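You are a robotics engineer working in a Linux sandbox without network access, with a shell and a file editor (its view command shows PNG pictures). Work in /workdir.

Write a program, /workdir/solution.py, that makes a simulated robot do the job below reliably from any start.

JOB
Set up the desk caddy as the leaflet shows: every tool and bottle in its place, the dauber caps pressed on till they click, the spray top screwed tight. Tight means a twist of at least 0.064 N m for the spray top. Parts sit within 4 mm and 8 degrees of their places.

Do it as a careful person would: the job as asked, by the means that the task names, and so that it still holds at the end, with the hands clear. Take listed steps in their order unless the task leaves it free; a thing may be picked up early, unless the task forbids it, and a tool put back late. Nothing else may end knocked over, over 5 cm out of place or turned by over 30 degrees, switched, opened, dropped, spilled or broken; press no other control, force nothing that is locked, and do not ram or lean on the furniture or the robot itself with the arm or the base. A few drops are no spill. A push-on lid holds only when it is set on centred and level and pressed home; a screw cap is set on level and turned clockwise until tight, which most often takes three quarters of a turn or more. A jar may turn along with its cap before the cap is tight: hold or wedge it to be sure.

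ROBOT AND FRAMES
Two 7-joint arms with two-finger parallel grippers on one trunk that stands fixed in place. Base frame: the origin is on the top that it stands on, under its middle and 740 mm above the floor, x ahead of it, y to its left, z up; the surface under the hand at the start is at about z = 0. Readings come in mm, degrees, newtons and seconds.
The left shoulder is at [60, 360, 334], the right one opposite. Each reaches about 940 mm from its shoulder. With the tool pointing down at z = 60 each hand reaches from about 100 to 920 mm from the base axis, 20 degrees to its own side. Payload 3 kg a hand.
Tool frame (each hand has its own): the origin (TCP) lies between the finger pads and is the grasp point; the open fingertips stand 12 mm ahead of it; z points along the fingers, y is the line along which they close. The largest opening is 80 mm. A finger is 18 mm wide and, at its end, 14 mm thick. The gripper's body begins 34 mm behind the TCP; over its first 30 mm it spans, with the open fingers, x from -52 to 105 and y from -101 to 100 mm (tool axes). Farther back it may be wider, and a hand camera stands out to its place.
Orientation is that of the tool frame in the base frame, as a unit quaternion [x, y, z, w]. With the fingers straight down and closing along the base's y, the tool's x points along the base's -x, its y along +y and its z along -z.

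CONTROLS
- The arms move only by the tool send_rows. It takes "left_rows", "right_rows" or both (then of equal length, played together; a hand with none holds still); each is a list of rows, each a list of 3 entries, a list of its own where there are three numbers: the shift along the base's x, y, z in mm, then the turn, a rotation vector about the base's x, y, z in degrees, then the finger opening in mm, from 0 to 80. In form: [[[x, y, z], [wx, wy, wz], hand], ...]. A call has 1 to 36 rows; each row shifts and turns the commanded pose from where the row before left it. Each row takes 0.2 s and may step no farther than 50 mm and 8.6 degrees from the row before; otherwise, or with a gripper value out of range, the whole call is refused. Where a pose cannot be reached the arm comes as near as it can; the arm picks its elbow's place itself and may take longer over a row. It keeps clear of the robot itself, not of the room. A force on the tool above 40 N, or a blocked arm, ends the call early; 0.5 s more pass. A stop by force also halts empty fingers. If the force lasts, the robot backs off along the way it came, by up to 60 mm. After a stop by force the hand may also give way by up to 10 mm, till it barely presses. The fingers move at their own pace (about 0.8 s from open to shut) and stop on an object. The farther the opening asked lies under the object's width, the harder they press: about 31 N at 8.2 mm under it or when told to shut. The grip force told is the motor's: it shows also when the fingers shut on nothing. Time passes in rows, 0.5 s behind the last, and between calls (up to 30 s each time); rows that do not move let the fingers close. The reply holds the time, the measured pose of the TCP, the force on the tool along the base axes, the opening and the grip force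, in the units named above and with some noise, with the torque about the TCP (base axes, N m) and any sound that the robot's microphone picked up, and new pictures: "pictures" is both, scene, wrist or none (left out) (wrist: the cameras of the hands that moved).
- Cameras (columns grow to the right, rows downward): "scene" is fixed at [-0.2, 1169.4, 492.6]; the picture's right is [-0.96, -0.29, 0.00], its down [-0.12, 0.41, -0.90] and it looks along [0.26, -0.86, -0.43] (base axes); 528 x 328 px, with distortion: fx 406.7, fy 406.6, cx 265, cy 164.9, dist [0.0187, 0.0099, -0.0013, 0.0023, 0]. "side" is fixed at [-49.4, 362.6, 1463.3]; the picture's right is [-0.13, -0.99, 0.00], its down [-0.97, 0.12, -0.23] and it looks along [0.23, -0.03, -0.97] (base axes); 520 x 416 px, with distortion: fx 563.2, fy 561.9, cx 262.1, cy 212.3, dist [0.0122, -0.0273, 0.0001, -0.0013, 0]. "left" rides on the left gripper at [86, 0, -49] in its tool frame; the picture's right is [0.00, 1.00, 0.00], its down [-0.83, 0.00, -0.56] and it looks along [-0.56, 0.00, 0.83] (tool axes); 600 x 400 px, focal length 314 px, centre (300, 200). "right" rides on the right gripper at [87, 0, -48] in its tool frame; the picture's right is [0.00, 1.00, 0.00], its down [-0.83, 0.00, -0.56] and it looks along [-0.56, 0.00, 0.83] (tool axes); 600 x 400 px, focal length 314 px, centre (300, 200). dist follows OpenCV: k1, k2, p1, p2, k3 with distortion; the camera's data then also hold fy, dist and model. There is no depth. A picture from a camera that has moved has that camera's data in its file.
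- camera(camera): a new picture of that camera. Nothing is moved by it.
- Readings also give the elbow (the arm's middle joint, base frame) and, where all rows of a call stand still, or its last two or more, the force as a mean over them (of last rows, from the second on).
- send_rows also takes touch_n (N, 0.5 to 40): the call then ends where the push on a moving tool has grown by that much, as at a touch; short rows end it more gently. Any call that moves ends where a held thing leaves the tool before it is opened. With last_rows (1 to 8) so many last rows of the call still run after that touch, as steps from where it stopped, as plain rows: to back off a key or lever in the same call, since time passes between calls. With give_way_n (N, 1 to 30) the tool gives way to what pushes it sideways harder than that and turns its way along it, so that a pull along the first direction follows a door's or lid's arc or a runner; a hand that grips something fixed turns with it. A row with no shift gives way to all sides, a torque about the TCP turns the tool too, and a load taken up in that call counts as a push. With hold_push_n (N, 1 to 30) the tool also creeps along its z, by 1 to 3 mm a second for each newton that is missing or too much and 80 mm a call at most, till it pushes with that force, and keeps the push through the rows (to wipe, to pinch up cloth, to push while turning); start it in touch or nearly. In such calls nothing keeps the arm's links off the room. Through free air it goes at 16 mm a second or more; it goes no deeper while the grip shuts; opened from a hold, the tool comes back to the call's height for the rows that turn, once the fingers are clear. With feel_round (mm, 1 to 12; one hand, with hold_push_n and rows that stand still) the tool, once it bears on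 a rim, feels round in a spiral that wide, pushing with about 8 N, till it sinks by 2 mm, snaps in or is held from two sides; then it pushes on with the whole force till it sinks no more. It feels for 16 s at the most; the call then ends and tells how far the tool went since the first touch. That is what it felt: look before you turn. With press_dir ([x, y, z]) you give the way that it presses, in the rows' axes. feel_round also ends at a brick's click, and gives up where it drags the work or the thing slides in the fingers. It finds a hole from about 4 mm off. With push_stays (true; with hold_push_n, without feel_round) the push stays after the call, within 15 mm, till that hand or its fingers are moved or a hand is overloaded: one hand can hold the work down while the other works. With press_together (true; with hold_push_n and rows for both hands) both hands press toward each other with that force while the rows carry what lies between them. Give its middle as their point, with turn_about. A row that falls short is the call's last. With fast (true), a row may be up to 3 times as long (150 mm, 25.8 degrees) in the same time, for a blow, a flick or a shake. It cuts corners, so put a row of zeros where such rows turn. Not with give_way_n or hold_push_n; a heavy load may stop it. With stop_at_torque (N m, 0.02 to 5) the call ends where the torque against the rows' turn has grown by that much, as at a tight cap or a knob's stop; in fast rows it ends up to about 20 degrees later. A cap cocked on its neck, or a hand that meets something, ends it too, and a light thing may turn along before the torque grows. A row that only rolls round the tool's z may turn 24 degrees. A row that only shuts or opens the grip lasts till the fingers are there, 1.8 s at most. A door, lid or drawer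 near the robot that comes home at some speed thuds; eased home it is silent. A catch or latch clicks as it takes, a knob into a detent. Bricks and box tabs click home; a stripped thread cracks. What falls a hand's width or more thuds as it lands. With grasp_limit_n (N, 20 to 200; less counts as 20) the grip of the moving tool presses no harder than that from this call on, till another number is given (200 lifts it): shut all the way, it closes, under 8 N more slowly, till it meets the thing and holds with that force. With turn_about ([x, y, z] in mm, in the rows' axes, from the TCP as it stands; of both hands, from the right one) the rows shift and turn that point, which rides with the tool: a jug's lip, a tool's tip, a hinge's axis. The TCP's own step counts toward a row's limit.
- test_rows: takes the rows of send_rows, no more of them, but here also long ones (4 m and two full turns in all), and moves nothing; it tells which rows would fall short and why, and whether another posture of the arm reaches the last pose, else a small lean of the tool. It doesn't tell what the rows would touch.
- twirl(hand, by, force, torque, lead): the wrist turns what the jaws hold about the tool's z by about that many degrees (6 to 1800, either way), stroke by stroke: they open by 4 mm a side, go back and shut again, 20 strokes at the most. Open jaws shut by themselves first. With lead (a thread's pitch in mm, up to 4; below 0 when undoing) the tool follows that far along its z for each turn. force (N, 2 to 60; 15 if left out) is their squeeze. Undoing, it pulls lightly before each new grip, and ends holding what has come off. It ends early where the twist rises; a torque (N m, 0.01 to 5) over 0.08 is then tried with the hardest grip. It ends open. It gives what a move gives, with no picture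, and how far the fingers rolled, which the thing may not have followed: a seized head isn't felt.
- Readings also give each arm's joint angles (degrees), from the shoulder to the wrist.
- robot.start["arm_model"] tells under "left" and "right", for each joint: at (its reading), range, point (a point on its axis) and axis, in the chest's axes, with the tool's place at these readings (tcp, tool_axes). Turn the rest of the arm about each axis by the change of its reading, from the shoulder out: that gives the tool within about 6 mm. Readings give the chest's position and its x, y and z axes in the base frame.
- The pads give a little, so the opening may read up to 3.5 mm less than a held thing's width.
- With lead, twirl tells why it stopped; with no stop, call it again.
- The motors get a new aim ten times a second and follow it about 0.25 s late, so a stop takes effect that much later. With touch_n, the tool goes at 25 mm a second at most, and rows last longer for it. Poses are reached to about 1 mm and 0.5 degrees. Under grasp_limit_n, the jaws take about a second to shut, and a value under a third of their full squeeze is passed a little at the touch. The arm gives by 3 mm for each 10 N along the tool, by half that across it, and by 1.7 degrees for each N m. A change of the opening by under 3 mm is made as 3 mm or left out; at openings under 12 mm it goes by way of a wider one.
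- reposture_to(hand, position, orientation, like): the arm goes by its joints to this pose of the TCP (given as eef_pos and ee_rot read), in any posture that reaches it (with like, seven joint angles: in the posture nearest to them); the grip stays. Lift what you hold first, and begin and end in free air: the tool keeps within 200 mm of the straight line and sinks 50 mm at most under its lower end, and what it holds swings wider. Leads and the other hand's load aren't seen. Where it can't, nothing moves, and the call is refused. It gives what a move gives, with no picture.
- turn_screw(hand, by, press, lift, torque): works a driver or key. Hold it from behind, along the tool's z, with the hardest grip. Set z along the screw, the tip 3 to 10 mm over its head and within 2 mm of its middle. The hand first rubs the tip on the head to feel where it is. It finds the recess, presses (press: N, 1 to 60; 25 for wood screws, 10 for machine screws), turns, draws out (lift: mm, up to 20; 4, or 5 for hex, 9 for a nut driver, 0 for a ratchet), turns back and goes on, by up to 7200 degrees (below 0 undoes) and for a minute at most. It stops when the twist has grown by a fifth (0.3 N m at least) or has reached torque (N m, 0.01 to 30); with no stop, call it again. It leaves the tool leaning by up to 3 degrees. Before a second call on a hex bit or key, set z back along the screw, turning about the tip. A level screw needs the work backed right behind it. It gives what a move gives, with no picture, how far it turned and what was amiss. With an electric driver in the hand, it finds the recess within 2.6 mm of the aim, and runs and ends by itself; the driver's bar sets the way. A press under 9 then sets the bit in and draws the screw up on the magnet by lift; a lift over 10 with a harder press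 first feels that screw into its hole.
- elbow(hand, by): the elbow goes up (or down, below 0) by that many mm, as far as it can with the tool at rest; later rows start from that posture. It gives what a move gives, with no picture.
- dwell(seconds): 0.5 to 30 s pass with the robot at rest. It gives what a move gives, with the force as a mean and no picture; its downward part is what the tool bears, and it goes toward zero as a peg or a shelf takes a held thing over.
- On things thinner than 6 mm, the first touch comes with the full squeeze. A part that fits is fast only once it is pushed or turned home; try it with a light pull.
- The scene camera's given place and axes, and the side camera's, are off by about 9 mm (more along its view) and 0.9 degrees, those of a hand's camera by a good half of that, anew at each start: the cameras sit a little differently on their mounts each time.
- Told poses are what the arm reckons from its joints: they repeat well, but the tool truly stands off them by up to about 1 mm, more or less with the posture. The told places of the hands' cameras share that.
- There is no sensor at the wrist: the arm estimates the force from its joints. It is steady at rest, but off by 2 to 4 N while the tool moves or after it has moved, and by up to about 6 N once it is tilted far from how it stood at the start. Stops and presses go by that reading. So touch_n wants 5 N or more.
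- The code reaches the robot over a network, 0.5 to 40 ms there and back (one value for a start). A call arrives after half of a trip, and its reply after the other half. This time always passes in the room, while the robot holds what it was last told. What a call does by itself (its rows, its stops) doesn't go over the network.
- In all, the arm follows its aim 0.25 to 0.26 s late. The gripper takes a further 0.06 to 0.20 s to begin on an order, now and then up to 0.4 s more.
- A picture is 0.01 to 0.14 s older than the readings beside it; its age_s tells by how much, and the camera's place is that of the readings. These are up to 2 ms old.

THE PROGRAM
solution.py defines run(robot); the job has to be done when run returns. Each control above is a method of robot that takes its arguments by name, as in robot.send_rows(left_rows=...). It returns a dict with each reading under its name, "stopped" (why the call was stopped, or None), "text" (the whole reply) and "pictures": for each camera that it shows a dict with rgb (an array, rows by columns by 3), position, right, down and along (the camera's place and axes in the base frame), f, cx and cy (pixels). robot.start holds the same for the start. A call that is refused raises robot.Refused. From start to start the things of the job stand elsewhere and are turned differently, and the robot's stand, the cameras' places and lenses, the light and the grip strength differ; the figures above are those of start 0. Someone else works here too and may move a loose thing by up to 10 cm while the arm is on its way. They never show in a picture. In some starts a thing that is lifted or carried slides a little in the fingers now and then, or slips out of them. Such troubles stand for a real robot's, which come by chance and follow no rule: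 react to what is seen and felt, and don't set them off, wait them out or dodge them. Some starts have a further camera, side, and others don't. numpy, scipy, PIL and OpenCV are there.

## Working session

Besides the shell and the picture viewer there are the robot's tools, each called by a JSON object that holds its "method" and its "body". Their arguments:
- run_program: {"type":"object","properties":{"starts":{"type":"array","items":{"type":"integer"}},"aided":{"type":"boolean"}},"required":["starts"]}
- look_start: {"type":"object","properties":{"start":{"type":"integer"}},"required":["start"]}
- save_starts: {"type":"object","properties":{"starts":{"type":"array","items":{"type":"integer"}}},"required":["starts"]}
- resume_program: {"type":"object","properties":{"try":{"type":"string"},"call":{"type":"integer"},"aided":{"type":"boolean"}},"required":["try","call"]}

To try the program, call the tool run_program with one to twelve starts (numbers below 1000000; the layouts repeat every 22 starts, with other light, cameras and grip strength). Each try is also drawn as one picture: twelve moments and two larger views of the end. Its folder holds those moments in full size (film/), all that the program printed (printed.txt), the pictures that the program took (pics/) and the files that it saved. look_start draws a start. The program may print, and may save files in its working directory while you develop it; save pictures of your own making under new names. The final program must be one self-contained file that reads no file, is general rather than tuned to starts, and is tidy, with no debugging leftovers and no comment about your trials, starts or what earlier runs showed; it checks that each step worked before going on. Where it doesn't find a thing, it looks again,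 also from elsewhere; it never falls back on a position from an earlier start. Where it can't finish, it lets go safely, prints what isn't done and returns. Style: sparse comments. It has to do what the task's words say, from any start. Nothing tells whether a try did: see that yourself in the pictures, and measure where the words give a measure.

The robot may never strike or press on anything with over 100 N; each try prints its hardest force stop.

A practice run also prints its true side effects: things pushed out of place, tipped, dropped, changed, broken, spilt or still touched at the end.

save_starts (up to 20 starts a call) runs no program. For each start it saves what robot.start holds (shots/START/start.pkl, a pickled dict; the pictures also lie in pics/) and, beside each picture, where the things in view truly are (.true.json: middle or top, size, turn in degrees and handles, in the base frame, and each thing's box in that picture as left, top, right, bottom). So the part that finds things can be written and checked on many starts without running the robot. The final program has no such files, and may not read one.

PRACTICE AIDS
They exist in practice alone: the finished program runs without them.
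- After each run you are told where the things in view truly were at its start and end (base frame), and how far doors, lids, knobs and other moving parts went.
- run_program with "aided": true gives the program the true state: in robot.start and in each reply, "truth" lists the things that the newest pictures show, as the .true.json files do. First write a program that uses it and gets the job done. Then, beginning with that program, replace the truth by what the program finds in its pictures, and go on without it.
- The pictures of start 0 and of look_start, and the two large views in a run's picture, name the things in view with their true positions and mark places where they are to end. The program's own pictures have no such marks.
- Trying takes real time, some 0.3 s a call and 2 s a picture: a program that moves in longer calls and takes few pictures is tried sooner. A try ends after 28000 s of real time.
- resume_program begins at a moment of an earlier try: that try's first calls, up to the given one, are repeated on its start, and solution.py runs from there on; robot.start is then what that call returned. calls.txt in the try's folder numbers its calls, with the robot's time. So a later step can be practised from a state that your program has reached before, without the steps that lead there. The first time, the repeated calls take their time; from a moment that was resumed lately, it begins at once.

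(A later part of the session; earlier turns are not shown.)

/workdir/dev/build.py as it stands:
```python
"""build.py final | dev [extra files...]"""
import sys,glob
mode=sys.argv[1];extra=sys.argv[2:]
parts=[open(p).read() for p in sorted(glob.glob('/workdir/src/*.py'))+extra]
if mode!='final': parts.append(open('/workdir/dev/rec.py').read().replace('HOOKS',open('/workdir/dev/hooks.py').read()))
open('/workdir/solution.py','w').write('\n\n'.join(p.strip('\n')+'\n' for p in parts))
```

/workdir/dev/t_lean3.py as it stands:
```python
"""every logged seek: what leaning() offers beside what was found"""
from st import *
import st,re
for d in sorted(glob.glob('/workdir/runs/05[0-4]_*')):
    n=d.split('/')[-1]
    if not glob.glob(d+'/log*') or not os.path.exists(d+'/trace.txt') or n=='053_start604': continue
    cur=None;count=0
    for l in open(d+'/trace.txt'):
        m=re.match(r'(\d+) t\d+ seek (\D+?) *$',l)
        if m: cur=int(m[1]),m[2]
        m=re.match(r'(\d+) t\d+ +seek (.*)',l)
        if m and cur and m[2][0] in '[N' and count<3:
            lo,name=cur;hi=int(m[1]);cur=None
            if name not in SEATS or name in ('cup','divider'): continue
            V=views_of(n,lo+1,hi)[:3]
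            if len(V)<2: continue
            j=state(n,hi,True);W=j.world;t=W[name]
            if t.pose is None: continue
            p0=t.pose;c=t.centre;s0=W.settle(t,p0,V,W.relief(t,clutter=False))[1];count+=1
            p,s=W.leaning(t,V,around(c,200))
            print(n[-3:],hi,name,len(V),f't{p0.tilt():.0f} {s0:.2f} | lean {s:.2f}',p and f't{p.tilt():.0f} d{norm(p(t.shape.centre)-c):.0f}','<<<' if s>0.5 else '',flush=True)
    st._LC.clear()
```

```bash
cd /workdir; cat src/80_job.py
```

```text
# ---------------------------------------------------------------- the job

PITCH, TIGHT, NOTCH = 3.0, 0.085, 15
PECKS = [(0, 0), (1.7, 0), (-1.7, 0), (0, 2), (0, -2), (3.4, 0), (-3.4, 0), (0, 4), (0, -4)]


class Job:
    def __init__(self, robot):
        readings = dict(robot.start)
        self.arms = [Arm(name, robot, readings) for name in HANDS]
        self.world = World([arm.chain.shoulder for arm in self.arms])
        self.planner = Planner(self.world, self.arms)
        self.pilot = Pilot(self.planner)
        self.lookout = Lookout(self.pilot)
        self.things = [self.world[name] for name in SEATS]

    def holder(self, thing):
        return next((arm for arm in self.arms if arm.held is thing), None)

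    def done(self, thing):
        return thing.seated and not thing.doubted and (thing.fast or thing.kind not in ("cap", "spray top"))

    def reach(self, thing, pick):
        """Grips a thing after a close look at it; gives the height from which the hand came down."""
        arm, grip, planned = pick.arm, pick.grip, levelled(thing, thing.pose)
        hover = hover_over(thing, planned, grip)
        station = self.pilot.travel(arm, pick.stations, hover, grip.opening)
        hold, view = station.tool.inv() @ planned, arm.look()
        found = self.lookout.spot(thing, [view], around(thing.centre, 120))
        if thing.kind in TOOLS and thing.sought:
            found, thing.sought = found or self.lookout.sight(thing, [view], FAINT), False
        if found and thing.kind == "cap":
            thing.pose = by_mouth(thing.pose, view)
        goal = levelled(thing, thing.pose) @ hold.inv()
        self.lookout.audit(view)
        off = norm(goal.p - station.tool.p)
        if not found or off > 6 or norm(rotvec(goal.R @ station.tool.R.T)) > 8 or not arm.can_glide(goal):
            thing.doubted = bool(not found or off > 12)
            raise Setback("it isn't where it was")
        if arm.feel((goal.raised(hover - 2), 5), (goal, 5)) and arm.pose.p[2] > goal.p[2] + 2:
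            self.planner.barred.append((arm, station.tool))
            raise Bump(arm)
        try:
            arm.grasp(thing, hold, goal, grip)
        finally:
            thing.doubted = arm.held is not thing
        return hover

    def take(self, thing, pick):
        arm, hover = pick.arm, self.reach(thing, pick)
        self.lookout.check_hold(arm, [arm.glide(arm.pose.raised(hover), mm=10, look=True)])

    def shove(self, thing, arm, stations, shift):
        """Pushes a thing along the desk with the shut fingertips."""
        station = self.pilot.travel(arm, stations, 40, 0)
        self.planner.barred.append((arm, station.tool))
        if not arm.can_glide(station.tool, station.tool.shifted(0.7 * shift)):
            raise NoWay(f"the {arm.name} hand can't push it that way")
        arm.set_fingers(0)
        if not arm.feel((station.tool, 5)):
            arm.feel((station.tool.shifted(shift), 4), force=10)
        moved, back = (arm.pose.p - station.tool.p) * (1, 1, 0), arm.pose.shifted(-6 * unit(shift))
        self.world.lose(thing, thing.centre + moved)
        arm.glide(back, back.raised(40), mm=10)
        if norm(moved) < 15:
            raise Setback("it won't slide")

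    def hand_over(self, giver, taken, stations):
        thing, taker, opening = giver.held, self.planner.other(giver), taken.opening + 12
        self.pilot.travel(giver, stations[:1])
        self.pilot.travel(taker, stations[1:], opening=opening, alone=False)
        giver.glide(backed(stations[0].tool, -MEETING_GAP))

        def seen_from(tool):
            return taker.glide(tool, look=True).without(*giver.screens(), edge=3)

        def aside(side):
            tools = (stations[1].tool @ Pose((0, 35 * side, 0), rz(roll * side)) for roll in (50, 25, 0))
            return next(filter(taker.can_glide, tools), stations[1].tool)

        try:
            views = [seen_from(aside(side)) for side in (-1, 1)]
            self.lookout.check_hold(giver, views)
            goal = thing.pose @ taken.pose
            if not hands_fit(giver.grip(), taken, 7) or not taker.can_glide(stations[1].tool, backed(goal, 45), goal):
                raise Setback("the hands can't meet")
            taker.glide(stations[1].tool)
            views.append(seen_from(backed(goal, 45)))
            goal = fit(thing.shape, thing.pose, views, (1, 1, 1, 0.5, 0.5, 0.5), slack=1.5)[0] @ taken.pose
            if taker.feel((goal, 5)):
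                raise Setback("the other hand touched it too soon")
            taker.grasp(thing, taken.pose.inv(), goal, taken)
        except Setback:
            self.planner.barred.append((taker, stations[1].tool))
            taker.set_fingers(opening)
            taker.glide(stations[1].tool)
            raise
        giver.let_go(giver.grip().opening + 10)
        giver.glide(stations[0].tool)
        taker.glide(backed(taker.pose, 50))

    def release(self, arm):
        """Lets go of what has been set down, and gives the view from above it."""
        thing, grip = arm.held, arm.grip()
        arm.ease()
        arm.let_go(grip.opening)
        return arm.glide(arm.pose.raised(hover_over(thing, thing.pose, grip)), mm=15, look=True)

    def put_down(self, arm, stations, pose):
        thing = arm.held
        self.pilot.travel(arm, stations, 40)
        self.lookout.check_hold(arm, [arm.look()])
        lows = [(arm.pose @ hold)(thing.shape.corners)[:, 2].min() for hold in (arm.hold, arm.slid or arm.hold)]
        arm.feel((arm.pose.raised(5 - min(lows)), 4), (arm.pose.raised(-max(lows) - 5), 1.5), force=6)
        view, near = self.release(arm), thing.centre
        # Back where it has lain before, it has no ways left but the barred ones.
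        if returns := sum(alike(pose.p, pose.R, before) for before in thing.rests):
            self.planner.barred.clear()
        thing.rests.append(pose)
        thing.pose = pose.shifted((near - pose(thing.shape.centre)) * (1, 1, 0))
        if not self.lookout.spot(thing, [view], around(near, 40)):
            self.world.lose(thing, near)
        if returns > 3:
            raise Impasse("it gets no further")

    def aim(self, arm, seat):
        """The tool's pose with the held thing in the seat, by a fresh look at both, and whether its own camera looked."""
        thing, place = arm.held, None
        plain = thing.kind not in (*TOOLS, "divider") and not arm.balks
        plain = plain and arm.sees(self.world.seat(thing, seat)(UP * seat.depth))
        for own in (True, False, True) if plain else (False, True):
            views = [arm.look()] if own else self.lookout.witness(arm)
            if views:
                self.lookout.check_hold(arm, views, over_seat=True)
                place = None if plain and arm.slid else self.lookout.sight_seat(thing, seat, views)
            if place:
                break
            plain = False
        else:
            self.world[seat.host].doubted = self.world["caddy"].doubted = True
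            raise Setback(f"the {seat.host} doesn't look as it should")
        if thing.shape.order:
            R = min(place.R @ spins_of(thing), key=lambda R: norm(rotvec(R @ thing.pose.R.T)))
        else:
            R = aligned(thing.pose.R[:, 2], UP) @ thing.pose.R
        return Pose(place.p, R) @ arm.hold.inv(), own

    def lower(self, arm, goal, depth):
        """Lowers the load gently past the rim and on till it stands; gives how far above its seat it ends."""
        legs = [(goal.raised(depth + up), mm) for up, mm in ((9, 4), (4, 2), (-4, 1))]
        if not arm.feel(*(leg for leg in legs if leg[0].p[2] < arm.pose.p[2] - 1), force=6):
            arm.feel(*[(goal.raised(4), 5)] * (depth > 14), (goal.raised(-5), 2))
        return arm.pose.p[2] - goal.p[2]

    def find_way_in(self, arm, goal, depth):
        """Lowers the load into its seat, feeling for the way where it meets a rim; tells whether it got there."""
        kind = arm.held.kind
        slack = 0.4 * depth if kind in TOOLS else 4 if kind == "spray top" else 3
        above, would_drag = self.lower(arm, goal, depth), kind in ("spray top", *TOOLS)
        for x, y in PECKS if would_drag else ():
            if slack < above < depth + 5:
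                aside = goal.shifted(rz(heading(goal.R[:, 1]) - 90) @ (x, y, 0))
                arm.glide(arm.pose.at_height(goal.p[2] + depth + 5), aside.raised(depth + 5), mm=6)
                above = self.lower(arm, aside, depth)
        if not would_drag and slack < above < depth + 5:
            arm.send(arm.still(10), hold_push_n=10, press_dir=[0, 0, -1], feel_round=4)
            arm.feel((arm.pose.at_height(goal.p[2] - 5), 3))
        return abs(arm.pose.p[2] - goal.p[2]) < slack

    def insert(self, arm, stations, seat):
        thing, depth = arm.held, seat.depth
        station = self.pilot.travel(arm, stations, depth + HOVER)
        for _ in range(3):
            goal, own = self.aim(arm, seat)
            if norm(goal.p - station.tool.p) > 10 or norm(rotvec(goal.R @ station.tool.R.T)) > 6:
                raise Setback("it has shifted in the fingers")
            above = goal.raised(depth + 12)
            if not own or (norm((above.p - arm.pose.p)[:2]) < 3 and norm(rotvec(goal.R @ arm.pose.R.T)) < 1.5):
                break
            arm.glide(above, mm=10)
        if not self.find_way_in(arm, goal, depth):
            arm.ease()
            arm.glide(arm.pose.at_height(max(arm.pose.p[2] + 10, goal.p[2] + depth + HOVER)), mm=10)
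            raise Setback("it won't go in")
        if thing.kind == "spray top":
            return self.screw(arm)
        view = self.release(arm)
        thing.pose, thing.host, thing.fast = self.world.seat(thing, seat), self.world[seat.host], "snap" in arm.heard
        seen = thing.kind in TOOLS or self.lookout.sight(thing, [view], LIKELY)
        thing.doubted = thing.kind == "cup" or arm.balks > 0 or not seen

    def put_back(self, arm):
        """Returns the divider, which can't be taken up from the bare desk, to its holder."""
        divider, stations = arm.held, []
        if self.world["holder"].pose is not None:
            pose, relief = self.world.seat(divider, HOLDER_SEAT), self.world.relief(divider)
            stations = self.planner.stations_for(arm, divider, pose, arm.grip(), relief, HOLDER_SEAT.depth + HOVER)
        if not stations:
            raise Setback("there is nowhere to put it")
        self.insert(arm, stations, HOLDER_SEAT)

    def press(self, cap):
        """Pushes a cap home with the shut fingertips."""
        top = cap.pose(UP * cap.shape.height)
        options = [(stations[0].cost + 3 * arm.parked, arm, stations) for arm in self.arms
                   if (stations := self.planner.press_points(arm, top))]
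        if not options:
            raise Impasse("no hand gets at it")
        _, arm, stations = min(options, key=lambda option: option[0])
        station = self.pilot.travel(arm, stations, 10, 0)
        arm.set_fingers(0)
        arm.heard = ""
        arm.feel((station.tool.raised(-9), 2))
        for _ in range(14):
            if "snap" not in arm.heard:
                arm.bear(32)
        cap.fast, proud = "snap" in arm.heard, arm.pose.p[2] > station.tool.p[2]
        arm.ease()
        arm.glide(station.tool.raised(10), mm=10)
        if not cap.fast:
            cap.doubted, cap.host = True, None if proud else cap.host
            raise Setback("it didn't click")

    def screw(self, arm):
        """Turns the top on its neck till it is tight, pushing on it so that the bottle stands fast."""
        top, start, width = arm.held, arm.pose, arm.width
        axis, twists, before = Pose(top.pose.p), top.twists, len(top.twists)
        arm.held, top.host = None, self.world[SEATS[top.name].host]
        relief = self.world.relief(top, top.host)

        def rolled(angle, notches):
            sunk = np.diff(np.minimum(7, PITCH * NOTCH / 360 * np.array([before, notches])))
            return (axis @ Pose(R=rz(angle)) @ axis.inv() @ start).raised(-sunk[0])

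        def free(sense):
            chain = arm.chain
            for angle in range(NOTCH, 121, NOTCH):
                tool, wrist = rolled(sense * angle, 99), arm.posture[6] - sense * angle * chain.axis[6, 2]
                room = self.planner.room(tool.p[None], tool.R[None], 30, relief)[0]
                if np.isinf(room) or not chain.low[6] + 2 < wrist < chain.high[6] - 2 or not arm.can_glide(tool):
                    return angle - NOTCH
            return 120

        def rise(count):
            """How far the last twists lie over the first ones, when the thread was loose."""
            return np.mean(twists[-count:]) - np.mean(twists[:40]) if len(twists) > 46 else 0.0

        fore = free(-1)
        back = min(free(1), 120 - fore) if fore < 120 else 0
        first, push = 0, 19
        while True:
            for _ in range(7):
                if arm.push < push - 4:
                    arm.bear(push + 4)
            for angle in range(first, -fore, -NOTCH):
                arm.bear(push, -NOTCH, turn_about=((axis.p - rolled(angle, 0).p) * (1, 1, 0)).tolist())
                twists.append(float(arm.reading("wrist_torque")[2]))
            top.fast = bool(rise(8) > 2.5 * TIGHT or (len(twists) > 62 and max(rise(16), rise(40) + 0.015) > TIGHT))
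            if len(twists) > 55 and rise(8) < 0.11:
                push = min(push + 3, 28)
            arm.ease()
            arm.set_fingers(width + 8)
            if top.fast or len(twists) > before + 140 or fore + back == 0:
                break
            first, again = back, rolled(back, len(twists))
            arm.glide(arm.pose.towards(again, 0.1))
            arm.glide(again)
            arm.set_fingers(0)
            if abs(arm.width - width) > 3:
                top.doubted = True
                raise Setback("it isn't on its neck")
        top.pose = self.world.seat(top).raised(-6)
        view = arm.glide(arm.pose.raised(40), mm=15, look=True)
        top.doubted = not self.lookout.sight(top, [view], LIKELY)
        if not top.fast:
            raise Impasse("it doesn't feel tight")

    def carry_on(self, arm, errand):
        """One step onward with what the hand holds."""
        grip = arm.grip()
        as_meant = norm(grip.pose(FINGER_OUTLINE) - arm.meant.pose(FINGER_OUTLINE)).max() < 4
        stations = errand.seatings(arm, grip) or (errand.seatings(arm, arm.meant) if as_meant else [])
        direct = stations[0].cost if stations and arm.balks < 3 else np.inf
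        resting = errand.resting_cost(grip)
        aims = ["seat", "pass"] * bool(errand.seat) + ["rest"] * bool(np.isinf(resting))
        for cost, taken in islice(errand.passes(arm, grip, aims), 12) if direct > PASS_COST + 3 else ():
            meeting = self.planner.meeting(arm, grip, taken, MEETING_GAP) if cost + 2 < min(direct, resting + 4) else None
            if meeting:
                return self.hand_over(arm, taken, meeting)
        rest = errand.rest(arm, grip) if resting + 3 < direct else None
        if rest:
            return self.put_down(arm, *rest)
        if stations:
            return self.insert(arm, stations, SEATS[arm.held.name])
        if arm.held.kind == "divider":
            return self.put_back(arm)
        raise Setback("there is nowhere to put it")

    def blocker(self, thing):
        """A loose thing that is in the way of taking this one."""
        loose = [other for other in self.things if other is not thing and other.pose is not None and other.host is None
                 and norm(other.centre - thing.centre) < 180]
        loose.sort(key=lambda other: norm(other.centre - thing.centre))
        for count in range(1, 4):
            for others in combinations(loose, count):
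                if Errand(self.planner, thing, relief=self.world.relief(thing, *others)).reaching_cost(25) < 25:
                    return others[0]
        return None

    def step(self, thing, to_seat):
        """Does the next thing that this one needs."""
        needed = (self.world["caddy"], self.world[SEATS[thing.name].host], thing)
        for other in self.world.things.values():
            if other.doubted or (other.pose is None and other in needed):
                return self.lookout.seek(other)
        if thing.seated and thing.kind == "cap":
            return self.press(thing)
        errand = Errand(self.planner, thing, self.world.seat(thing) if to_seat else None)
        arm = self.holder(thing)
        if arm:
            return self.carry_on(arm, errand)
        pick = errand.pick(relays=not thing.seated)
        if pick.arm and thing.seated:
            self.reach(thing, pick)
            return self.screw(pick.arm)
        if pick.arm:
            return self.take(thing, pick)
        if thing.seated:
            raise Impasse("no hand gets at it")
        blocker = self.blocker(thing)
        if blocker:
            return self.set_aside(blocker)
        pick = errand.pinch()
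        if pick.arm:
            self.take(thing, pick)
            return self.abandon(thing)
        shove = errand.shove()
        if not shove:
            raise Impasse("no hand gets at it")
        return self.shove(thing, *shove)

    def persist(self, thing, to_seat, finished):
        setbacks = 0
        for _ in range(40):
            if finished():
                return
            try:
                self.step(thing, to_seat)
            except Setback as setback:
                print(f"{thing.name}: {setback}")
                self.recover(setback)
                setbacks += 0.5 if isinstance(setback, NoWay) else 1
                if setbacks > 7 or isinstance(setback, Impasse):
                    break
        self.abandon(thing)

    def set_aside(self, thing):
        before = len(thing.rests)
        self.persist(thing, False, lambda: len(thing.rests) > before)

    def recover(self, setback):
        if isinstance(setback, Dropped):
            arm, thing = setback.arm, setback.arm.held
            self.world.lose(thing, arm.pose.p)
            arm.let_go(arm.opening + 20)
            arm.call("dwell", seconds=5)
        for thing in self.world.things.values() if isinstance(setback, Bump) else ():
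            if thing.pose is not None and thing.host is None and thing.name != "leaflet" and not self.holder(thing):
                thing.doubted |= thing.name == "caddy" or bool(norm(thing.centre - setback.place) < 80 + thing.shape.reach)
        for arm in self.arms:
            arm.balks += not isinstance(setback, NoWay)
            if not arm.held and not arm.parked and arm.pose.p[2] < 120:
                with suppress(Setback):
                    if arm.opening == 0 and arm.width > 1:
                        arm.set_fingers(arm.width + 10)
                    arm.glide(arm.pose.raised(20), mm=10)

    def abandon(self, thing):
        """Sets down what can't be brought to its seat."""
        for _ in range(4):
            try:
                if arm := self.holder(thing):
                    self.carry_on(arm, Errand(self.planner, thing))
            except Setback as setback:
                self.recover(setback)
        if arm := self.holder(thing):
            with suppress(Setback):
                arm.feel((arm.pose.at_height(10), 5))
                self.release(arm)
            arm.held = None
            self.world.lose(thing, arm.pose.p)

    def clear_ways(self, first):
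        """Moves aside what would be harder to reach once the things before it, from this one on, stand in the caddy."""
        start = self.things.index(first)
        for k, thing in list(enumerate(self.things))[start + 1:]:
            if thing.pose is not None and not thing.seated:
                now = Errand(self.planner, thing)
                later = Errand(self.planner, thing, relief=self.world.relief(thing, as_seated=self.things[start:k]))
                cost = later.reaching_cost(16)
                if cost > 16 and (min(now.reaching_cost(), now.pinch().cost) + 3 < cost
                                  or (start and np.isinf(cost) and self.blocker(thing))):
                    self.set_aside(thing)

    def get_bearings(self):
        for scatter in (0, 40, 60):
            try:
                return self.lookout.take_stock(scatter)
            except Setback as setback:
                print(f"Looking round: {setback}")
        raise Impasse("the desk can't be made out")

    def work(self):
        self.get_bearings()
        for goes in (2, 1, 1):
            for thing, _ in product(self.things, range(goes)):
                host = self.world[SEATS[thing.name].host]
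                if not self.done(thing) and (host.seated or host.name == "caddy"):
                    if thing in self.things[:2]:
                        self.clear_ways(thing)
                    self.planner.barred.clear()
                    self.persist(thing, True, lambda: self.done(thing))
            self.lookout.inspect()
            if all(map(self.done, self.things)):
                break

    def withdraw(self):
        for arm in self.arms:
            with suppress(Setback):
                self.pilot.park(arm)


def run(robot):
    job = Job(robot)
    try:
        job.work()
    except Setback as setback:
        print(f"Stopped: {setback}")
    job.withdraw()
    left = [thing.name for thing in job.things if not job.done(thing)]
    print("Not done: " + ", ".join(left) if left else "The caddy is set up.")
```

```bash
cd /workdir; sed -n 228,262p runs/059_start647/trace.txt | cut -c1-140; echo ...; sed -n 275,284p runs/059_start647/trace.txt | cut -c1-140; echo ...; sed -n 625,680p runs/059_start647/trace.txt | cut -c1-140
```

```text
269 t805   sight caddy [-0.4 -0.6  0. ] -0.2 0.41
269 t805   aim [ -1.7   0.5 -48.9] [-0.3  0.3 -0. ] True
270 t809   feel False left [-0.1  1.  -0.4] F[-1. -1. -1.]
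271 t811   feel True left [-0.1 -0.3 13.3] F[-0. -1. -0.]
273 t816   feel True left [0.  0.  5.9] F[-2. -1.  2.]
275 t818   sight spritz bottle [0.5 2.4 0. ] -0.0 0.51
275 t818 take mister right s66 b0 y0 c1.0 at [253.6  21.1   0. ] y-0.0 t0
277 t823   travel right [254.  21. 102.] c0.0 q[61, 7, 2, 151, -1, 21, -41]
278 t824   sight mister [-0.2  0.   0. ] 0.0 0.85
280 t827   feel False left [-0.2  0.6 -0.7] F[-1. -0.  1.]
282 t829   hold [0.3 0.8 0.1] [-0.5 -0.2  0. ] like 0.83 own w 21.7  
282 t829 insert mister right s65 b0 y-255 c1.0
284 t834   travel right [268. 165. 119.] c1.0 q[67, 21, 2, 124, -2, 34, -20]
285 t834   hold [0.3 0.7 0.2] [-0.4 -0.1  0. ] like 0.87 own w 21.7  
285 t834   sight caddy [1.8 3.7 0. ] -0.4 0.86
285 t834   aim [  0.6   4.1 -48.4] [-0.   0.2  0. ] True
287 t837   hold [0.2 0.6 0.2] [-0.3 -0.1  0. ] like 0.84 own w 21.7  
287 t837   sight caddy [ 0.2 -0.1  0. ] -0.1 0.79
287 t837   aim [ -0.    0.5 -35.9] [-0.   0.2 -0. ] True
288 t840   feel False left [0.4 0.2 0.4] F[-0. -1.  2.]
289 t842   feel True left [0.1 0.9 5.6] F[-2. -2.  0.]
291 t845   sight mister [-0.4  0.5  0. ] 0.0 0.72
291 t845 take scrubber right s39 b15 y0 c2.2 at [296.6 -70.1   0. ] y-0.0 t0
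293 t850   travel right [296. -70.  83.] c0.0 q[58, 8, -5, 152, -16, 33, -23]
294 t851   sight scrubber [0.  0.6 0. ] -0.0 0.76
296 t854   feel False left [ 0.2  0.2 -0.5] F[-0. -1.  0.]
298 t857   hold [0.1 0.1 0. ] [-0.1 -0.1 -0. ] like 0.80 own w 31.9  
298 t857 insert scrubber right s38 b15 y90 c1.0
300 t864   travel right [268. 118.  93.] c1.1 q[62, 19, 1, 140, -35, 9, -128]
301 t864   hold [ 0.6 -0.2  0.7] [ 0.2 -0.2  0. ] like 0.81 own w 31.9  
301 t864   sight caddy [ 0.2 -0.7  0. ] 0.1 0.75
301 t864   aim [  0.2  -0.7 -48.9] [-0.  -0.3  0. ] True
302 t868   feel False left [0.1 0.2 1.5] F[ 2. -2.  5.]
303 t871   feel True left [-0.1 -0.1  6.4] F[ 0. -2.  2.]
305 t873   sight scrubber [-1.1 -0.2  0. ] 0.0 0.73
...
339 t942   travel left [205. 754. 380.] c0.0 q[-68, -24, -1, 136, -1, 68, 0]
351 t960   travel right [200. -71.  54.] c2.2 q[123, 13, -44, 164, 55, 11, 25]
352 t961   sight spray top [ 0.4 -0.1  0. ] -0.0 0.49
354 t964   feel False left [-0.8  0.7  0.1] F[-2. -1.  2.]
356 t966   hold [-0.   0.1 -0. ] [-0.  0. -0.] like 0.52 own w 21.9  
356 t966 insert spray top right s18 b-0 y-180 c1.3
361 t972   odd {'heard': 'thud'}
361 t972 !! spray top: it slipped out of the right hand
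363 t979 seek spray top
365 t985   travel right [194.  50. 185.] c0.9 q[99, 0, -29, 141, 6, 52, 16]
...
696 t1538   feel True left [ 0.9  0.6 10.8] F[-1. -1.  1.]
698 t1556   feel True left [0.  0.2 6.1] F[-2. -2.  2.]
700 t1559   sight dome brush [-6.4 -0.8  0. ] 0.0 0.20
700 t1559 take cup left s62 b0 y-240 c8.1 at [598.2 476.7  -0. ] y-106.7 t0
708 t1571   travel right [ 204. -754.  380.] c0.0 q[-68, -24, -2, 136, 0, 68, 0]
714 t1581   travel left [599. 476.  99.] c0.0 q[-20, 23, 8, 127, -6, 30, 5]
715 t1582   sight cup [ 0.5  0.3 -0. ] -0.1 0.57
717 t1584   feel False left [ 0.2  0.  -0.4] F[ 0. -1.  0.]
719 t1588   hold [-0.4  0.3  0.4] [-0.2  0.2  0. ] like 0.87 own w 56.6  
719 t1588 insert cup left s61 b-0 y-240 c6.4
725 t1597 refused reposture_to it found no way there; nothing moved
730 t1601   travel left [345. 324. 116.] c6.4 q[62, 17, -64, 147, -147, -29, -182]
731 t1602   hold [-0.2  0.5  0.1] [-0.2  0.2  0. ] like 0.91 own w 56.6  
731 t1602   sight caddy [1.3 0.8 0. ] 1.0 0.28
731 t1602   aim [ -0.5   2.2 -49.6] [ 0.  -0.4  1.1] True
732 t1606   feel True left [-0.2 -0.4  4.9] F[ 0. -1.  0.]
734 t1613   feel True left [0. 0. 6.] F[ 1. -1. -1.]
736 t1616   sight cup [-4.7  0.2 -0. ] 0.7 0.73
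736 t1616 seek cup
745 t1628   travel left [373. 382. 177.] c6.4 q[-14, -5, -4, 150, 26, 71, 23]
748 t1635   travel left [428. 536. 116.] c9.6 q[-31, 42, -10, 105, 32, 110, 11]
749 t1636   sight cup [ 0.2 -0.1 -0. ] 0.2 0.74
749 t1636   seek [340.2 325.3   6. ] y-88.6 t0
749 t1636 take glue pen left s90 b-60 y0 c7.1 at [410.5 579.5  19.6] y163.0 t90
751 t1644   travel left [384. 492.  48.] c5.1 q[-14, 12, -6, 157, -108, 23, -22]
752 t1645   sight glue pen [0.5 1.9 0. ] -0.0 0.71
754 t1648   feel False left [0.4 0.1 0.7] F[ 0. -1.  2.]
756 t1650   hold [0. 0. 0.] [0. 0. 0.] like 0.76 own w 10.1  
756 t1650 insert glue pen left s90 b-60 y-90 c0.0
758 t1657   travel left [332. 318. 197.] c0.0 q[44, 7, -46, 140, 16, 95, -175]
764 t1665   travel right [334. 159. 209.] c2.5 q[48, 10, 14, 132, 13, 19, -31]
767 t1671   travel right [271. 223. 204.] c2.9 q[87, 18, -14, 119, -31, 35, 86]
772 t1682   hold [ 1.8  0.1 -0.7] [ 0.  -0.3 -0.1] like 0.77 wit2 w 10.1  
772 t1682   sight caddy [-1.1 -0.4  0. ] 0.1 0.18
772 t1682   aim [ -1.3   0.5 -97.3] [-0.2  0.   0. ] False
773 t1686   feel False left [-0.1 -0.2 -0.1] F[-0.  2. -2.]
774 t1690   feel True left [-0.  -0.2  5.8] F[-2.  0. -1.]
776 t1693 take detail brush left s90 b-60 y0 c6.2 at [494.4 553.3  18.8] y163.1 t90
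778 t1702   travel left [468. 467.  46.] c3.2 q[6, 19, -19, 146, -89, 20, -32]
779 t1703   sight detail brush [-0.3 -1.1  0. ] 0.1 0.74
781 t1705   feel False left [ 0.1  0.3 -0.9] F[-0. -2.  1.]
783 t1708   hold [0. 0. 0.] [0. 0. 0.] like 0.76 own w 8.6  
783 t1708 insert detail brush left s90 b-60 y-90 c1.0
785 t1713   travel left [340. 343. 198.] c1.0 q[53, -13, -75, 152, 27, 80, -151]
788 t1723   travel right [441. 196. 249.] c2.2 q[-3, 44, 54, 106, 56, 51, 56]
800 t1735   travel right [292. 254. 217.] c2.9 q[77, 22, -6, 110, -20, 40, 71]
811 t1755   hold [-0.3  0.3 -0.6] [-0.  -0.1  0.1] like 0.67 wit2 w 8.6  
811 t1755   sight caddy [-4.5  0.9  0. ] 0.2 0.59
811 t1755   aim [ -3.4   1.  -95.7] [ 0.1  0.4 -0. ] False
812 t1760   feel False left [ 0.2  0.4 -0. ] F[-1.  2. -2.]
813 t1761   feel True left [ 0.5  0.3 71.1] F[ 1.  2. -2.]
815 t1764   feel False left [-0.3  0.3  0.1] F[-0.  2. -1.]
816 t1766   feel True left [-0.7  0.4 71. ] F[-2.  1.  0.]
818 t1769   feel False left [0.4 0.5 0.9] F[ 0.  2. -3.]
819 t1770   feel True left [ 0.5 -0.1 70.9] F[-1.  2. -1.]
821 t1774   feel False left [ 0.6  0.1 -0. ] F[ 0.  1. -2.]
```

```bash
cd /workdir/dev; export OMP_NUM_THREADS=1; timeout 560 python t_lean3.py 2>&1 | tee /tmp/lean3.txt | tail -70
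```

```text
472 490 second cap 2 t0 0.89 | lean 0.00 None 
476 256 second cap 2 t0 0.96 | lean 0.00 None 
477 127 teal dauber 2 t0 0.72 | lean 0.00 None 
477 275 third cap 2 t0 0.80 | lean 0.00 None 
479 214 first cap 2 t0 0.80 | lean 0.00 None 
479 668 dome brush 2 t0 0.68 | lean 0.00 None 
480 296 third cap 2 t0 0.81 | lean 0.00 None 
481 430 scrubber 2 t0 0.84 | lean 0.00 None 
481 985 creaser 2 t90 0.77 | lean 0.00 None 
482 370 spray top 2 t0 0.57 | lean 0.00 None 
483 208 second cap 2 t0 0.78 | lean 0.00 None 
483 510 scrubber 2 t90 0.71 | lean 0.00 None 
483 1167 third cap 3 t90 0.00 | lean 0.00 None 
484 291 spritz bottle 2 t0 0.55 | lean 0.00 None 
484 345 spritz bottle 2 t0 0.59 | lean 0.00 None 
484 815 creaser 2 t90 0.62 | lean 0.00 None 
488 760 mop brush 2 t90 0.53 | lean 0.00 None 
494 1163 creaser 2 t90 0.80 | lean 0.00 None 
494 1220 ruler 2 t90 0.77 | lean 0.00 None 
498 406 spray top 2 t105 0.57 | lean 0.00 None 
498 774 detail brush 2 t90 0.40 | lean 0.00 None 
501 227 first cap 2 t0 0.87 | lean 0.00 None 
501 276 third cap 2 t0 0.97 | lean 0.00 None 
501 1249 dome brush 2 t72 0.53 | lean 0.00 None 
502 254 third cap 2 t0 0.96 | lean 0.00 None 
502 340 scrubber 2 t90 0.80 | lean 0.00 None 
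503 915 mop brush 2 t90 0.51 | lean 0.00 None 
503 925 mop brush 2 t90 0.45 | lean 0.00 None 
503 1001 mop brush 2 t0 0.16 | lean 0.00 None 
506 306 spritz bottle 2 t90 0.44 | lean 0.00 None 
506 375 scrubber 2 t0 0.73 | lean 0.00 None 
516 233 second cap 2 t0 0.92 | lean 0.00 None 
516 291 spritz bottle 2 t0 0.62 | lean 0.00 None 
516 1053 ruler 2 t90 0.80 | lean 0.00 None 
545 459 spray top 2 t0 0.54 | lean 0.00 None 
547 587 dome brush 2 t0 0.77 | lean 0.00 None 
547 645 dome brush 2 t0 0.71 | lean 0.63 t29 d2 <<<
568 172 teal dauber 2 t0 0.69 | lean 0.00 None 
568 282 third cap 2 t0 0.90 | lean 0.00 None 
572 180 first cap 2 t0 0.91 | lean 0.00 None 
572 1263 ruler 2 t90 0.83 | lean 0.00 None 
584 196 first cap 2 t0 0.90 | lean 0.00 None 
584 265 second cap 2 t0 0.85 | lean 0.00 None 
584 409 spray top 2 t0 0.65 | lean 0.00 None 
589 211 first cap 2 t0 0.83 | lean 0.00 None 
589 289 spritz bottle 2 t0 0.64 | lean 0.00 None 
589 299 spritz bottle 2 t0 0.59 | lean 0.00 None 
591 229 first cap 2 t0 0.67 | lean 0.00 None 
591 239 first cap 2 t180 0.93 | lean 0.00 None 
591 489 spray top 2 t105 0.51 | lean 0.00 None 
594 637 dome brush 2 t0 0.57 | lean 0.00 None 
594 647 dome brush 2 t0 0.69 | lean 0.00 None 
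594 657 dome brush 2 t0 0.73 | lean 0.00 None 
608 355 mister 2 t90 0.71 | lean 0.00 None 
608 799 dome brush 2 t0 0.76 | lean 0.64 t28 d1 <<<
612 167 black dauber 2 t0 0.55 | lean 0.00 None 
612 183 black dauber 2 t0 0.70 | lean 0.00 None 
626 382 spray top 2 t0 0.61 | lean 0.00 None 
626 1182 ruler 2 t0 0.24 | lean 0.00 None 
```

```bash
cd /workdir; python dev/build.py final && python -m py_compile solution.py && wc -l solution.py; grep -n "open(\|pickle\|truth\|trace\|imwrite\|np\.load\|TODO\|XXX" solution.py; awk '{ if (length($0)>m) m=length($0) } END {print m}' solution.py; python -m pyflakes solution.py 2>&1 | head; mkdir -p dev/good060 && cp src/*.py dev/good060/; grep -n "#" solution.py | cut -c1-150; sed -n 1,30p solution.py
```

```text
2880 solution.py
1348:    def retrace(self):
2405:            other.retrace()
129
python3.13: No module named pyflakes
22:# ---------------------------------------------------------------- geometry
123:# ---------------------------------------------------------------- arm model
125:# link, centre with all joints at zero (from the shoulder), radius
133:# centre in the tool's frame, radius
140:# first guesses for a posture: the elbow's swivel and the forearm's roll
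222:# ---------------------------------------------------------------- shapes
224:# mean, then the lower triangle of the spread, of (log red/green, log blue/green, log brightness) over the table's
258:# what each colour turns into where its surface mirrors the desk
408:# The leaflet's plan of the caddy: x runs towards the bottles, y to the back.
415:# the middle of the dome brush's ball, and the tilt at which it mostly settles when it lands on that
468:# How things lie on their stands before the job.
479:# Where everything belongs, in the leaflet's order, and how deep it goes in there.
503:# ---------------------------------------------------------------- vision
507:# what a pixel is coded as if it shows nothing of use, or is too bright for two or all of the camera's channels
510:# the ends of edges of an open finger's dark pad, and the way to their lighter side
832:# ---------------------------------------------------------------- world
1149:# ---------------------------------------------------------------- arms
1151:# Boxes in the tool's frame; a finger's y counts outward from its pad.
1440:# ---------------------------------------------------------------- planning
1445:# heights at which a thing may be gripped, the best first, and headings of the hand
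1455:# how far from upright a thing rights itself when it is let go
1489:                # A ball squirts out unless the pads have its middle well between them.
1889:# ---------------------------------------------------------------- getting about
1892:# the room that a way by the joints keeps: to a joint's end, the arm's base, the other arm and the things
1908:        # The fingers narrow before the arm swings, and widen after.
2129:# ---------------------------------------------------------------- looking
2258:            # With no clear edge in sight, the colours have to tell.
2315:        # One view doesn't tell how a long thing lies.
2440:# ---------------------------------------------------------------- the job
2555:        # Back where it has lain before, it has no ways left but the barred ones.
"""Sets up the desk caddy as the leaflet shows.

Each thing is found by fitting its shape to the pictures, taken after a close look, handed over or set down anew where its
grip doesn't suit its seat, and lowered in by feel. Caps are pressed till they click, and the spray top is turned till tight.
"""
import copy
from collections import namedtuple
from contextlib import suppress
from functools import cache
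from itertools import combinations, groupby, islice, pairwise, product

import cv2
import numpy as np
from scipy import ndimage
from scipy.spatial.transform import Rotation

HANDS = ("left", "right")
UP = np.array([0.0, 0.0, 1.0])
DOWN = np.diag([-1.0, 1.0, -1.0])


# ---------------------------------------------------------------- geometry

def turn(axis, degrees):
    """Rotation about a unit axis; degrees may be an array."""
    k = np.cross(np.eye(3), np.asarray(axis, float))
    a = np.radians(degrees)[..., None, None]
    return np.eye(3) + np.sin(a) * k + (1 - np.cos(a)) * (k @ k)
```

{"method": "run_program", "body": {"starts": [660,670,674,677,678,679]}}

```text
start 660: the program ran to its end; ended at 1993 s after 1083 calls; force stops 1, the hardest at 81 N; side effects: none; picture: runs/060_start660/film.png
truly, at the start (base frame, mm): desk caddy middle [320.0, 344.0, 15.0], turned -91.0 degrees; spotted cup middle [456.0, 462.0, 39.0], turned -85.0 degrees; dome brush middle [184.0, 210.0, 28.0], turned -17.0 degrees; caddy divider middle [444.0, 296.0, 44.0], turned -86.0 degrees; pocket ruler middle [256.0, 636.0, 16.0], turned 176.0 degrees; paper creaser middle [345.0, 639.0, 17.0], turned 176.0 degrees; black dauber middle [443.0, -27.0, 39.0], turned 28.0 degrees; teal dauber middle [500.0, 126.0, 39.0], turned -143.0 degrees; pink dauber middle [519.0, 32.0, 39.0], turned -134.0 degrees; spritz bottle middle [530.0, -115.0, 40.0], turned -2.0 degrees; mini mister middle [437.0, 168.0, 41.0], turned -65.0 degrees; stamp scrubber middle [340.0, 137.0, 31.0], turned 5.0 degrees; mop brush middle [211.0, 632.0, 20.0], turned 176.0 degrees; glue pen middle [302.0, 646.0, 20.0], turned 176.0 degrees; detail brush middle [389.0, 629.0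, 19.0], turned 176.0 degrees; dauber cap middle [159.0, 444.0, 10.0], turned 11.0 degrees
truly, at the end (base frame, mm): desk caddy middle [321.0, 345.0, 15.0], turned -91.0 degrees; spotted cup middle [359.0, 447.0, 45.0], turned -90.0 degrees; dome brush middle [281.0, 453.0, 34.0], turned 146.0 degrees; caddy divider middle [322.0, 365.0, 46.0], turned 179.0 degrees; pocket ruler middle [262.0, 398.0, 81.0], turned -91.0 degrees; paper creaser middle [299.0, 398.0, 71.0], turned -91.0 degrees; black dauber middle [363.0, 328.0, 45.0], turned 90.0 degrees; teal dauber middle [362.0, 279.0, 45.0], turned -47.0 degrees; pink dauber middle [361.0, 228.0, 45.0], turned -130.0 degrees; spritz bottle middle [280.0, 329.0, 46.0], turned -28.0 degrees; mini mister middle [280.0, 279.0, 47.0], turned -21.0 degrees; stamp scrubber middle [278.0, 230.0, 37.0], turned 20.0 degrees; mop brush middle [372.0, 427.0, 94.0], turned 92.0 degrees; glue pen middle [347.0, 427.0, 73.0], turned 150.0 degrees; detail brush middle [360.0, 451.0, 85.0], turned 141.0 degrees; dauber cap middle [363.0, 328.0, 80.0], turned -4.0 degrees
ruler: the right hand finds no way there
ruler: the left hand met something
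ruler: the right hand finds no way there
The caddy is set up.

start 670: the program ran to its end; ended at 2477 s after 1781 calls; force stops 1, the hardest at 40 N; side effects: none; picture: runs/060_start670/film.png
truly, at the start (base frame, mm): desk caddy middle [253.0, 280.0, 15.0], turned -90.0 degrees; spotted cup middle [395.0, 358.0, 39.0], turned -67.0 degrees; dome brush middle [21.0, 97.0, 28.0], turned -47.0 degrees; caddy divider middle [371.0, 220.0, 44.0], turned -88.0 degrees; pocket ruler middle [214.0, 558.0, 16.0], turned -154.0 degrees; paper creaser middle [289.0, 606.0, 17.0], turned -154.0 degrees; black dauber middle [234.0, -87.0, 39.0], turned 2.0 degrees; teal dauber middle [375.0, -45.0, 39.0], turned 100.0 degrees; pink dauber middle [122.0, 228.0, 39.0], turned -27.0 degrees; spritz bottle middle [195.0, -23.0, 40.0], turned -86.0 degrees; mini mister middle [376.0, 10.0, 41.0], turned -153.0 degrees; stamp scrubber middle [134.0, 152.0, 31.0], turned -41.0 degrees; mop brush middle [177.0, 532.0, 20.0], turned -154.0 degrees; glue pen middle [249.0, 591.0, 20.0], turned -154.0 degrees; detail brush middle [333.0, 619.0, 19.0], turned -154.0 degrees; dauber cap middle [278.0, 94.0, 10.0], turned -6.0 degrees
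truly, at the end (base frame, mm): desk caddy middle [254.0, 282.0, 15.0], turned -91.0 degrees; spotted cup middle [292.0, 387.0, 45.0], turned -92.0 degrees; dome brush middle [212.0, 391.0, 34.0], turned -32.0 degrees; caddy divider middle [254.0, 302.0, 46.0], turned -1.0 degrees; pocket ruler middle [194.0, 334.0, 81.0], turned -91.0 degrees; paper creaser middle [231.0, 334.0, 71.0], turned -91.0 degrees; black dauber middle [296.0, 266.0, 45.0], turned -178.0 degrees; teal dauber middle [295.0, 215.0, 45.0], turned 107.0 degrees; pink dauber middle [295.0, 166.0, 45.0], turned -73.0 degrees; spritz bottle middle [214.0, 266.0, 46.0], turned -78.0 degrees; mini mister middle [214.0, 216.0, 47.0], turned -170.0 degrees; stamp scrubber middle [213.0, 165.0, 37.0], turned -73.0 degrees; mop brush middle [305.0, 367.0, 94.0], turned 85.0 degrees; glue pen middle [279.0, 367.0, 73.0], turned 86.0 degrees; detail brush middle [292.0, 390.0, 85.0], turned 125.0 degrees; dauber cap middle [295.0, 215.0, 80.0], turned -8.0 degrees
The caddy is set up.

start 674: the program ran to its end; ended at 1835 s after 1001 calls; force stops 0; side effects: none; picture: runs/060_start674/film.png
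truly, at the start (base frame, mm): desk caddy middle [313.0, 327.0, 15.0], turned -89.0 degrees; spotted cup middle [520.0, 654.0, 39.0], turned -123.0 degrees; dome brush middle [424.0, 39.0, 28.0], turned -85.0 degrees; caddy divider middle [441.0, 180.0, 44.0], turned -99.0 degrees; pocket ruler middle [254.0, 640.0, 16.0], turned 171.0 degrees; paper creaser middle [343.0, 635.0, 17.0], turned 171.0 degrees; black dauber middle [506.0, -19.0, 39.0], turned 178.0 degrees; teal dauber middle [454.0, 388.0, 39.0], turned 74.0 degrees; pink dauber middle [224.0, 23.0, 39.0], turned 102.0 degrees; spritz bottle middle [86.0, 136.0, 40.0], turned -17.0 degrees; mini mister middle [269.0, -43.0, 41.0], turned 163.0 degrees; stamp scrubber middle [180.0, 208.0, 31.0], turned 60.0 degrees; mop brush middle [209.0, 640.0, 20.0], turned 170.0 degrees; glue pen middle [301.0, 646.0, 20.0], turned 171.0 degrees; detail brush middle [386.0, 620.0, 19.0], turned 171.0 degrees; dauber cap middle [214.0, 130.0, 10.0], turned 2.0 degrees
truly, at the end (base frame, mm): desk caddy middle [312.0, 328.0, 15.0], turned -90.0 degrees; spotted cup middle [347.0, 433.0, 45.0], turned -89.0 degrees; dome brush middle [268.0, 437.0, 34.0], turned -148.0 degrees; caddy divider middle [312.0, 348.0, 46.0], turned -179.0 degrees; pocket ruler middle [252.0, 380.0, 81.0], turned -89.0 degrees; paper creaser middle [287.0, 380.0, 71.0], turned -90.0 degrees; black dauber middle [355.0, 313.0, 45.0], turned 123.0 degrees; teal dauber middle [355.0, 263.0, 45.0], turned 89.0 degrees; pink dauber middle [356.0, 213.0, 45.0], turned 58.0 degrees; spritz bottle middle [272.0, 312.0, 46.0], turned 80.0 degrees; mini mister middle [272.0, 261.0, 47.0], turned 25.0 degrees; stamp scrubber middle [273.0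, 212.0, 37.0], turned 32.0 degrees; mop brush middle [361.0, 413.0, 94.0], turned 79.0 degrees; glue pen middle [336.0, 412.0, 73.0], turned 91.0 degrees; detail brush middle [348.0, 435.0, 85.0], turned 132.0 degrees; dauber cap middle [355.0, 313.0, 80.0], turned -57.0 degrees
black dauber: it slipped out of the right hand
mister: it slipped out of the right hand
The caddy is set up.

start 677: the program ran to its end; ended at 1752 s after 973 calls; force stops 0; side effects: none; picture: runs/060_start677/film.png
truly, at the start (base frame, mm): desk caddy middle [308.0, 330.0, 15.0], turned -90.0 degrees; spotted cup middle [444.0, 444.0, 39.0], turned -73.0 degrees; dome brush middle [138.0, 132.0, 28.0], turned -6.0 degrees; caddy divider middle [429.0, 259.0, 44.0], turned -87.0 degrees; pocket ruler middle [180.0, 658.0, 16.0], turned 150.0 degrees; paper creaser middle [262.0, 624.0, 17.0], turned 150.0 degrees; black dauber middle [318.0, 127.0, 39.0], turned -56.0 degrees; teal dauber middle [171.0, 202.0, 39.0], turned -159.0 degrees; pink dauber middle [201.0, -16.0, 39.0], turned 158.0 degrees; spritz bottle middle [85.0, -13.0, 40.0], turned -100.0 degrees; mini mister middle [259.0, 47.0, 41.0], turned -68.0 degrees; stamp scrubber middle [224.0, -78.0, 31.0], turned -161.0 degrees; mop brush middle [138.0, 675.0, 20.0], turned 150.0 degrees; glue pen middle [227.0, 648.0, 20.0], turned 150.0 degrees; detail brush middle [298.0, 595.0, 19.0], turned 150.0 degrees; dauber cap middle [181.0, 276.0, 10.0], turned -30.0 degrees
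truly, at the end (base frame, mm): desk caddy middle [308.0, 332.0, 15.0], turned -90.0 degrees; spotted cup middle [344.0, 437.0, 45.0], turned -91.0 degrees; dome brush middle [265.0, 441.0, 34.0], turned 159.0 degrees; caddy divider middle [308.0, 351.0, 46.0], turned 0.0 degrees; pocket ruler middle [248.0, 383.0, 81.0], turned -90.0 degrees; paper creaser middle [284.0, 384.0, 71.0], turned -90.0 degrees; black dauber middle [350.0, 316.0, 45.0], turned 34.0 degrees; teal dauber middle [350.0, 266.0, 45.0], turned 176.0 degrees; pink dauber middle [349.0, 215.0, 45.0], turned 157.0 degrees; spritz bottle middle [267.0, 316.0, 46.0], turned 7.0 degrees; mini mister middle [268.0, 267.0, 47.0], turned 23.0 degrees; stamp scrubber middle [268.0, 215.0, 37.0], turned -11.0 degrees; mop brush middle [357.0, 416.0, 94.0], turned 70.0 degrees; glue pen middle [331.0, 416.0, 73.0], turned 164.0 degrees; detail brush middle [344.0, 440.0, 85.0], turned 146.0 degrees; dauber cap middle [349.0, 215.0, 80.0], turned 0.0 degrees
The caddy is set up.

start 678: the program ran to its end; ended at 2171 s after 1184 calls; force stops 0; side effects: none; picture: runs/060_start678/film.png
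truly, at the start (base frame, mm): desk caddy middle [304.0, 313.0, 15.0], turned -87.0 degrees; spotted cup middle [539.0, 633.0, 39.0], turned -136.0 degrees; dome brush middle [539.0, 26.0, 28.0], turned 30.0 degrees; caddy divider middle [451.0, 279.0, 44.0], turned -92.0 degrees; pocket ruler middle [235.0, 579.0, 16.0], turned 170.0 degrees; paper creaser middle [323.0, 574.0, 17.0], turned 170.0 degrees; black dauber middle [388.0, 45.0, 39.0], turned 94.0 degrees; teal dauber middle [122.0, 118.0, 39.0], turned 105.0 degrees; pink dauber middle [321.0, 79.0, 39.0], turned -37.0 degrees; spritz bottle middle [257.0, 34.0, 40.0], turned 39.0 degrees; mini mister middle [537.0, -53.0, 41.0], turned -94.0 degrees; stamp scrubber middle [331.0, -51.0, 31.0], turned 176.0 degrees; mop brush middle [189.0, 580.0, 20.0], turned 170.0 degrees; glue pen middle [281.0, 585.0, 20.0], turned 170.0 degrees; detail brush middle [366.0, 559.0, 19.0], turned 170.0 degrees; dauber cap middle [454.0, 119.0, 10.0], turned -12.0 degrees
truly, at the end (base frame, mm): desk caddy middle [305.0, 315.0, 15.0], turned -87.0 degrees; spotted cup middle [334.0, 421.0, 45.0], turned -87.0 degrees; dome brush middle [446.0, 537.0, 26.0], turned 6.0 degrees; caddy divider middle [304.0, 335.0, 46.0], turned 3.0 degrees; pocket ruler middle [242.0, 364.0, 81.0], turned -87.0 degrees; paper creaser middle [278.0, 366.0, 71.0], turned -87.0 degrees; black dauber middle [348.0, 303.0, 45.0], turned 24.0 degrees; teal dauber middle [351.0, 252.0, 45.0], turned 94.0 degrees; pink dauber middle [354.0, 201.0, 45.0], turned -47.0 degrees; spritz bottle middle [266.0, 297.0, 46.0], turned 28.0 degrees; mini mister middle [268.0, 248.0, 47.0], turned -90.0 degrees; stamp scrubber middle [271.0,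 198.0, 37.0], turned -46.0 degrees; mop brush middle [349.0, 400.0, 94.0], turned -47.0 degrees; glue pen middle [323.0, 401.0, 73.0], turned 88.0 degrees; detail brush middle [334.0, 424.0, 85.0], turned 102.0 degrees; dauber cap middle [348.0, 303.0, 80.0], turned 50.0 degrees
dome brush: it slipped out of the left hand
dome brush: no hand gets at it
dome brush: no hand gets at it
ruler: it has shifted in the fingers
ruler: the right hand finds no way there
ruler: the right hand finds no way there
dome brush: no hand gets at it
dome brush: no hand gets at it
Not done: dome brush

start 679: the program ran to its end; ended at 2841 s after 1435 calls; force stops 2, the hardest at 40 N; side effects: none; picture: runs/060_start679/film.png
truly, at the start (base frame, mm): desk caddy middle [316.0, 442.0, 15.0], turned -85.0 degrees; spotted cup middle [471.0, 539.0, 39.0], turned 3.0 degrees; dome brush middle [489.0, 221.0, 28.0], turned -89.0 degrees; caddy divider middle [459.0, 385.0, 44.0], turned -92.0 degrees; pocket ruler middle [225.0, 726.0, 16.0], turned 171.0 degrees; paper creaser middle [313.0, 723.0, 17.0], turned 171.0 degrees; black dauber middle [272.0, 61.0, 39.0], turned 46.0 degrees; teal dauber middle [325.0, 140.0, 39.0], turned 111.0 degrees; pink dauber middle [436.0, 129.0, 39.0], turned 134.0 degrees; spritz bottle middle [288.0, 252.0, 40.0], turned 27.0 degrees; mini mister middle [610.0, 157.0, 41.0], turned -51.0 degrees; stamp scrubber middle [639.0, 269.0, 31.0], turned -1.0 degrees; mop brush middle [179.0, 725.0, 20.0], turned 171.0 degrees; glue pen middle [271.0, 733.0, 20.0], turned 171.0 degrees; detail brush middle [357.0, 708.0, 19.0], turned 171.0 degrees; dauber cap middle [160.0, 243.0, 10.0], turned -12.0 degrees
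truly, at the end (base frame, mm): desk caddy middle [314.0, 438.0, 15.0], turned -84.0 degrees; spotted cup middle [341.0, 546.0, 45.0], turned -83.0 degrees; dome brush middle [261.0, 541.0, 34.0], turned -99.0 degrees; caddy divider middle [312.0, 458.0, 46.0], turned 6.0 degrees; pocket ruler middle [249.0, 484.0, 81.0], turned -84.0 degrees; paper creaser middle [286.0, 487.0, 71.0], turned -85.0 degrees; black dauber middle [357.0, 425.0, 45.0], turned 68.0 degrees; teal dauber middle [363.0, 377.0, 45.0], turned 162.0 degrees; pink dauber middle [368.0, 327.0, 45.0], turned 140.0 degrees; spritz bottle middle [277.0, 418.0, 46.0], turned 120.0 degrees; mini mister middle [281.0, 369.0, 47.0], turned 45.0 degrees; stamp scrubber middle [287.0, 318.0, 37.0], turned 49.0 degrees; mop brush middle [356.0, 527.0, 94.0], turned 62.0 degrees; glue pen middle [330.0, 525.0, 73.0], turned -150.0 degrees; detail brush middle [341.0, 548.0, 85.0], turned 135.0 degrees; dauber cap middle [368.0, 327.0, 80.0], turned -37.0 degrees
spray top: it slipped out of the right hand
glue pen: it slipped out of the left hand
creaser: the right hand finds no way there
creaser: the right hand finds no way there
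ruler: it slipped out of the right hand
ruler: it isn't where it was
ruler: the hands can't meet
ruler: there is nowhere to put it
ruler: there is nowhere to put it
ruler: there is nowhere to put it
ruler: there is nowhere to put it
ruler: there is nowhere to put it
ruler: it isn't where it was
ruler: it has shifted in the fingers
ruler: it won't go in
ruler: it won't go in
The caddy is set up.
```

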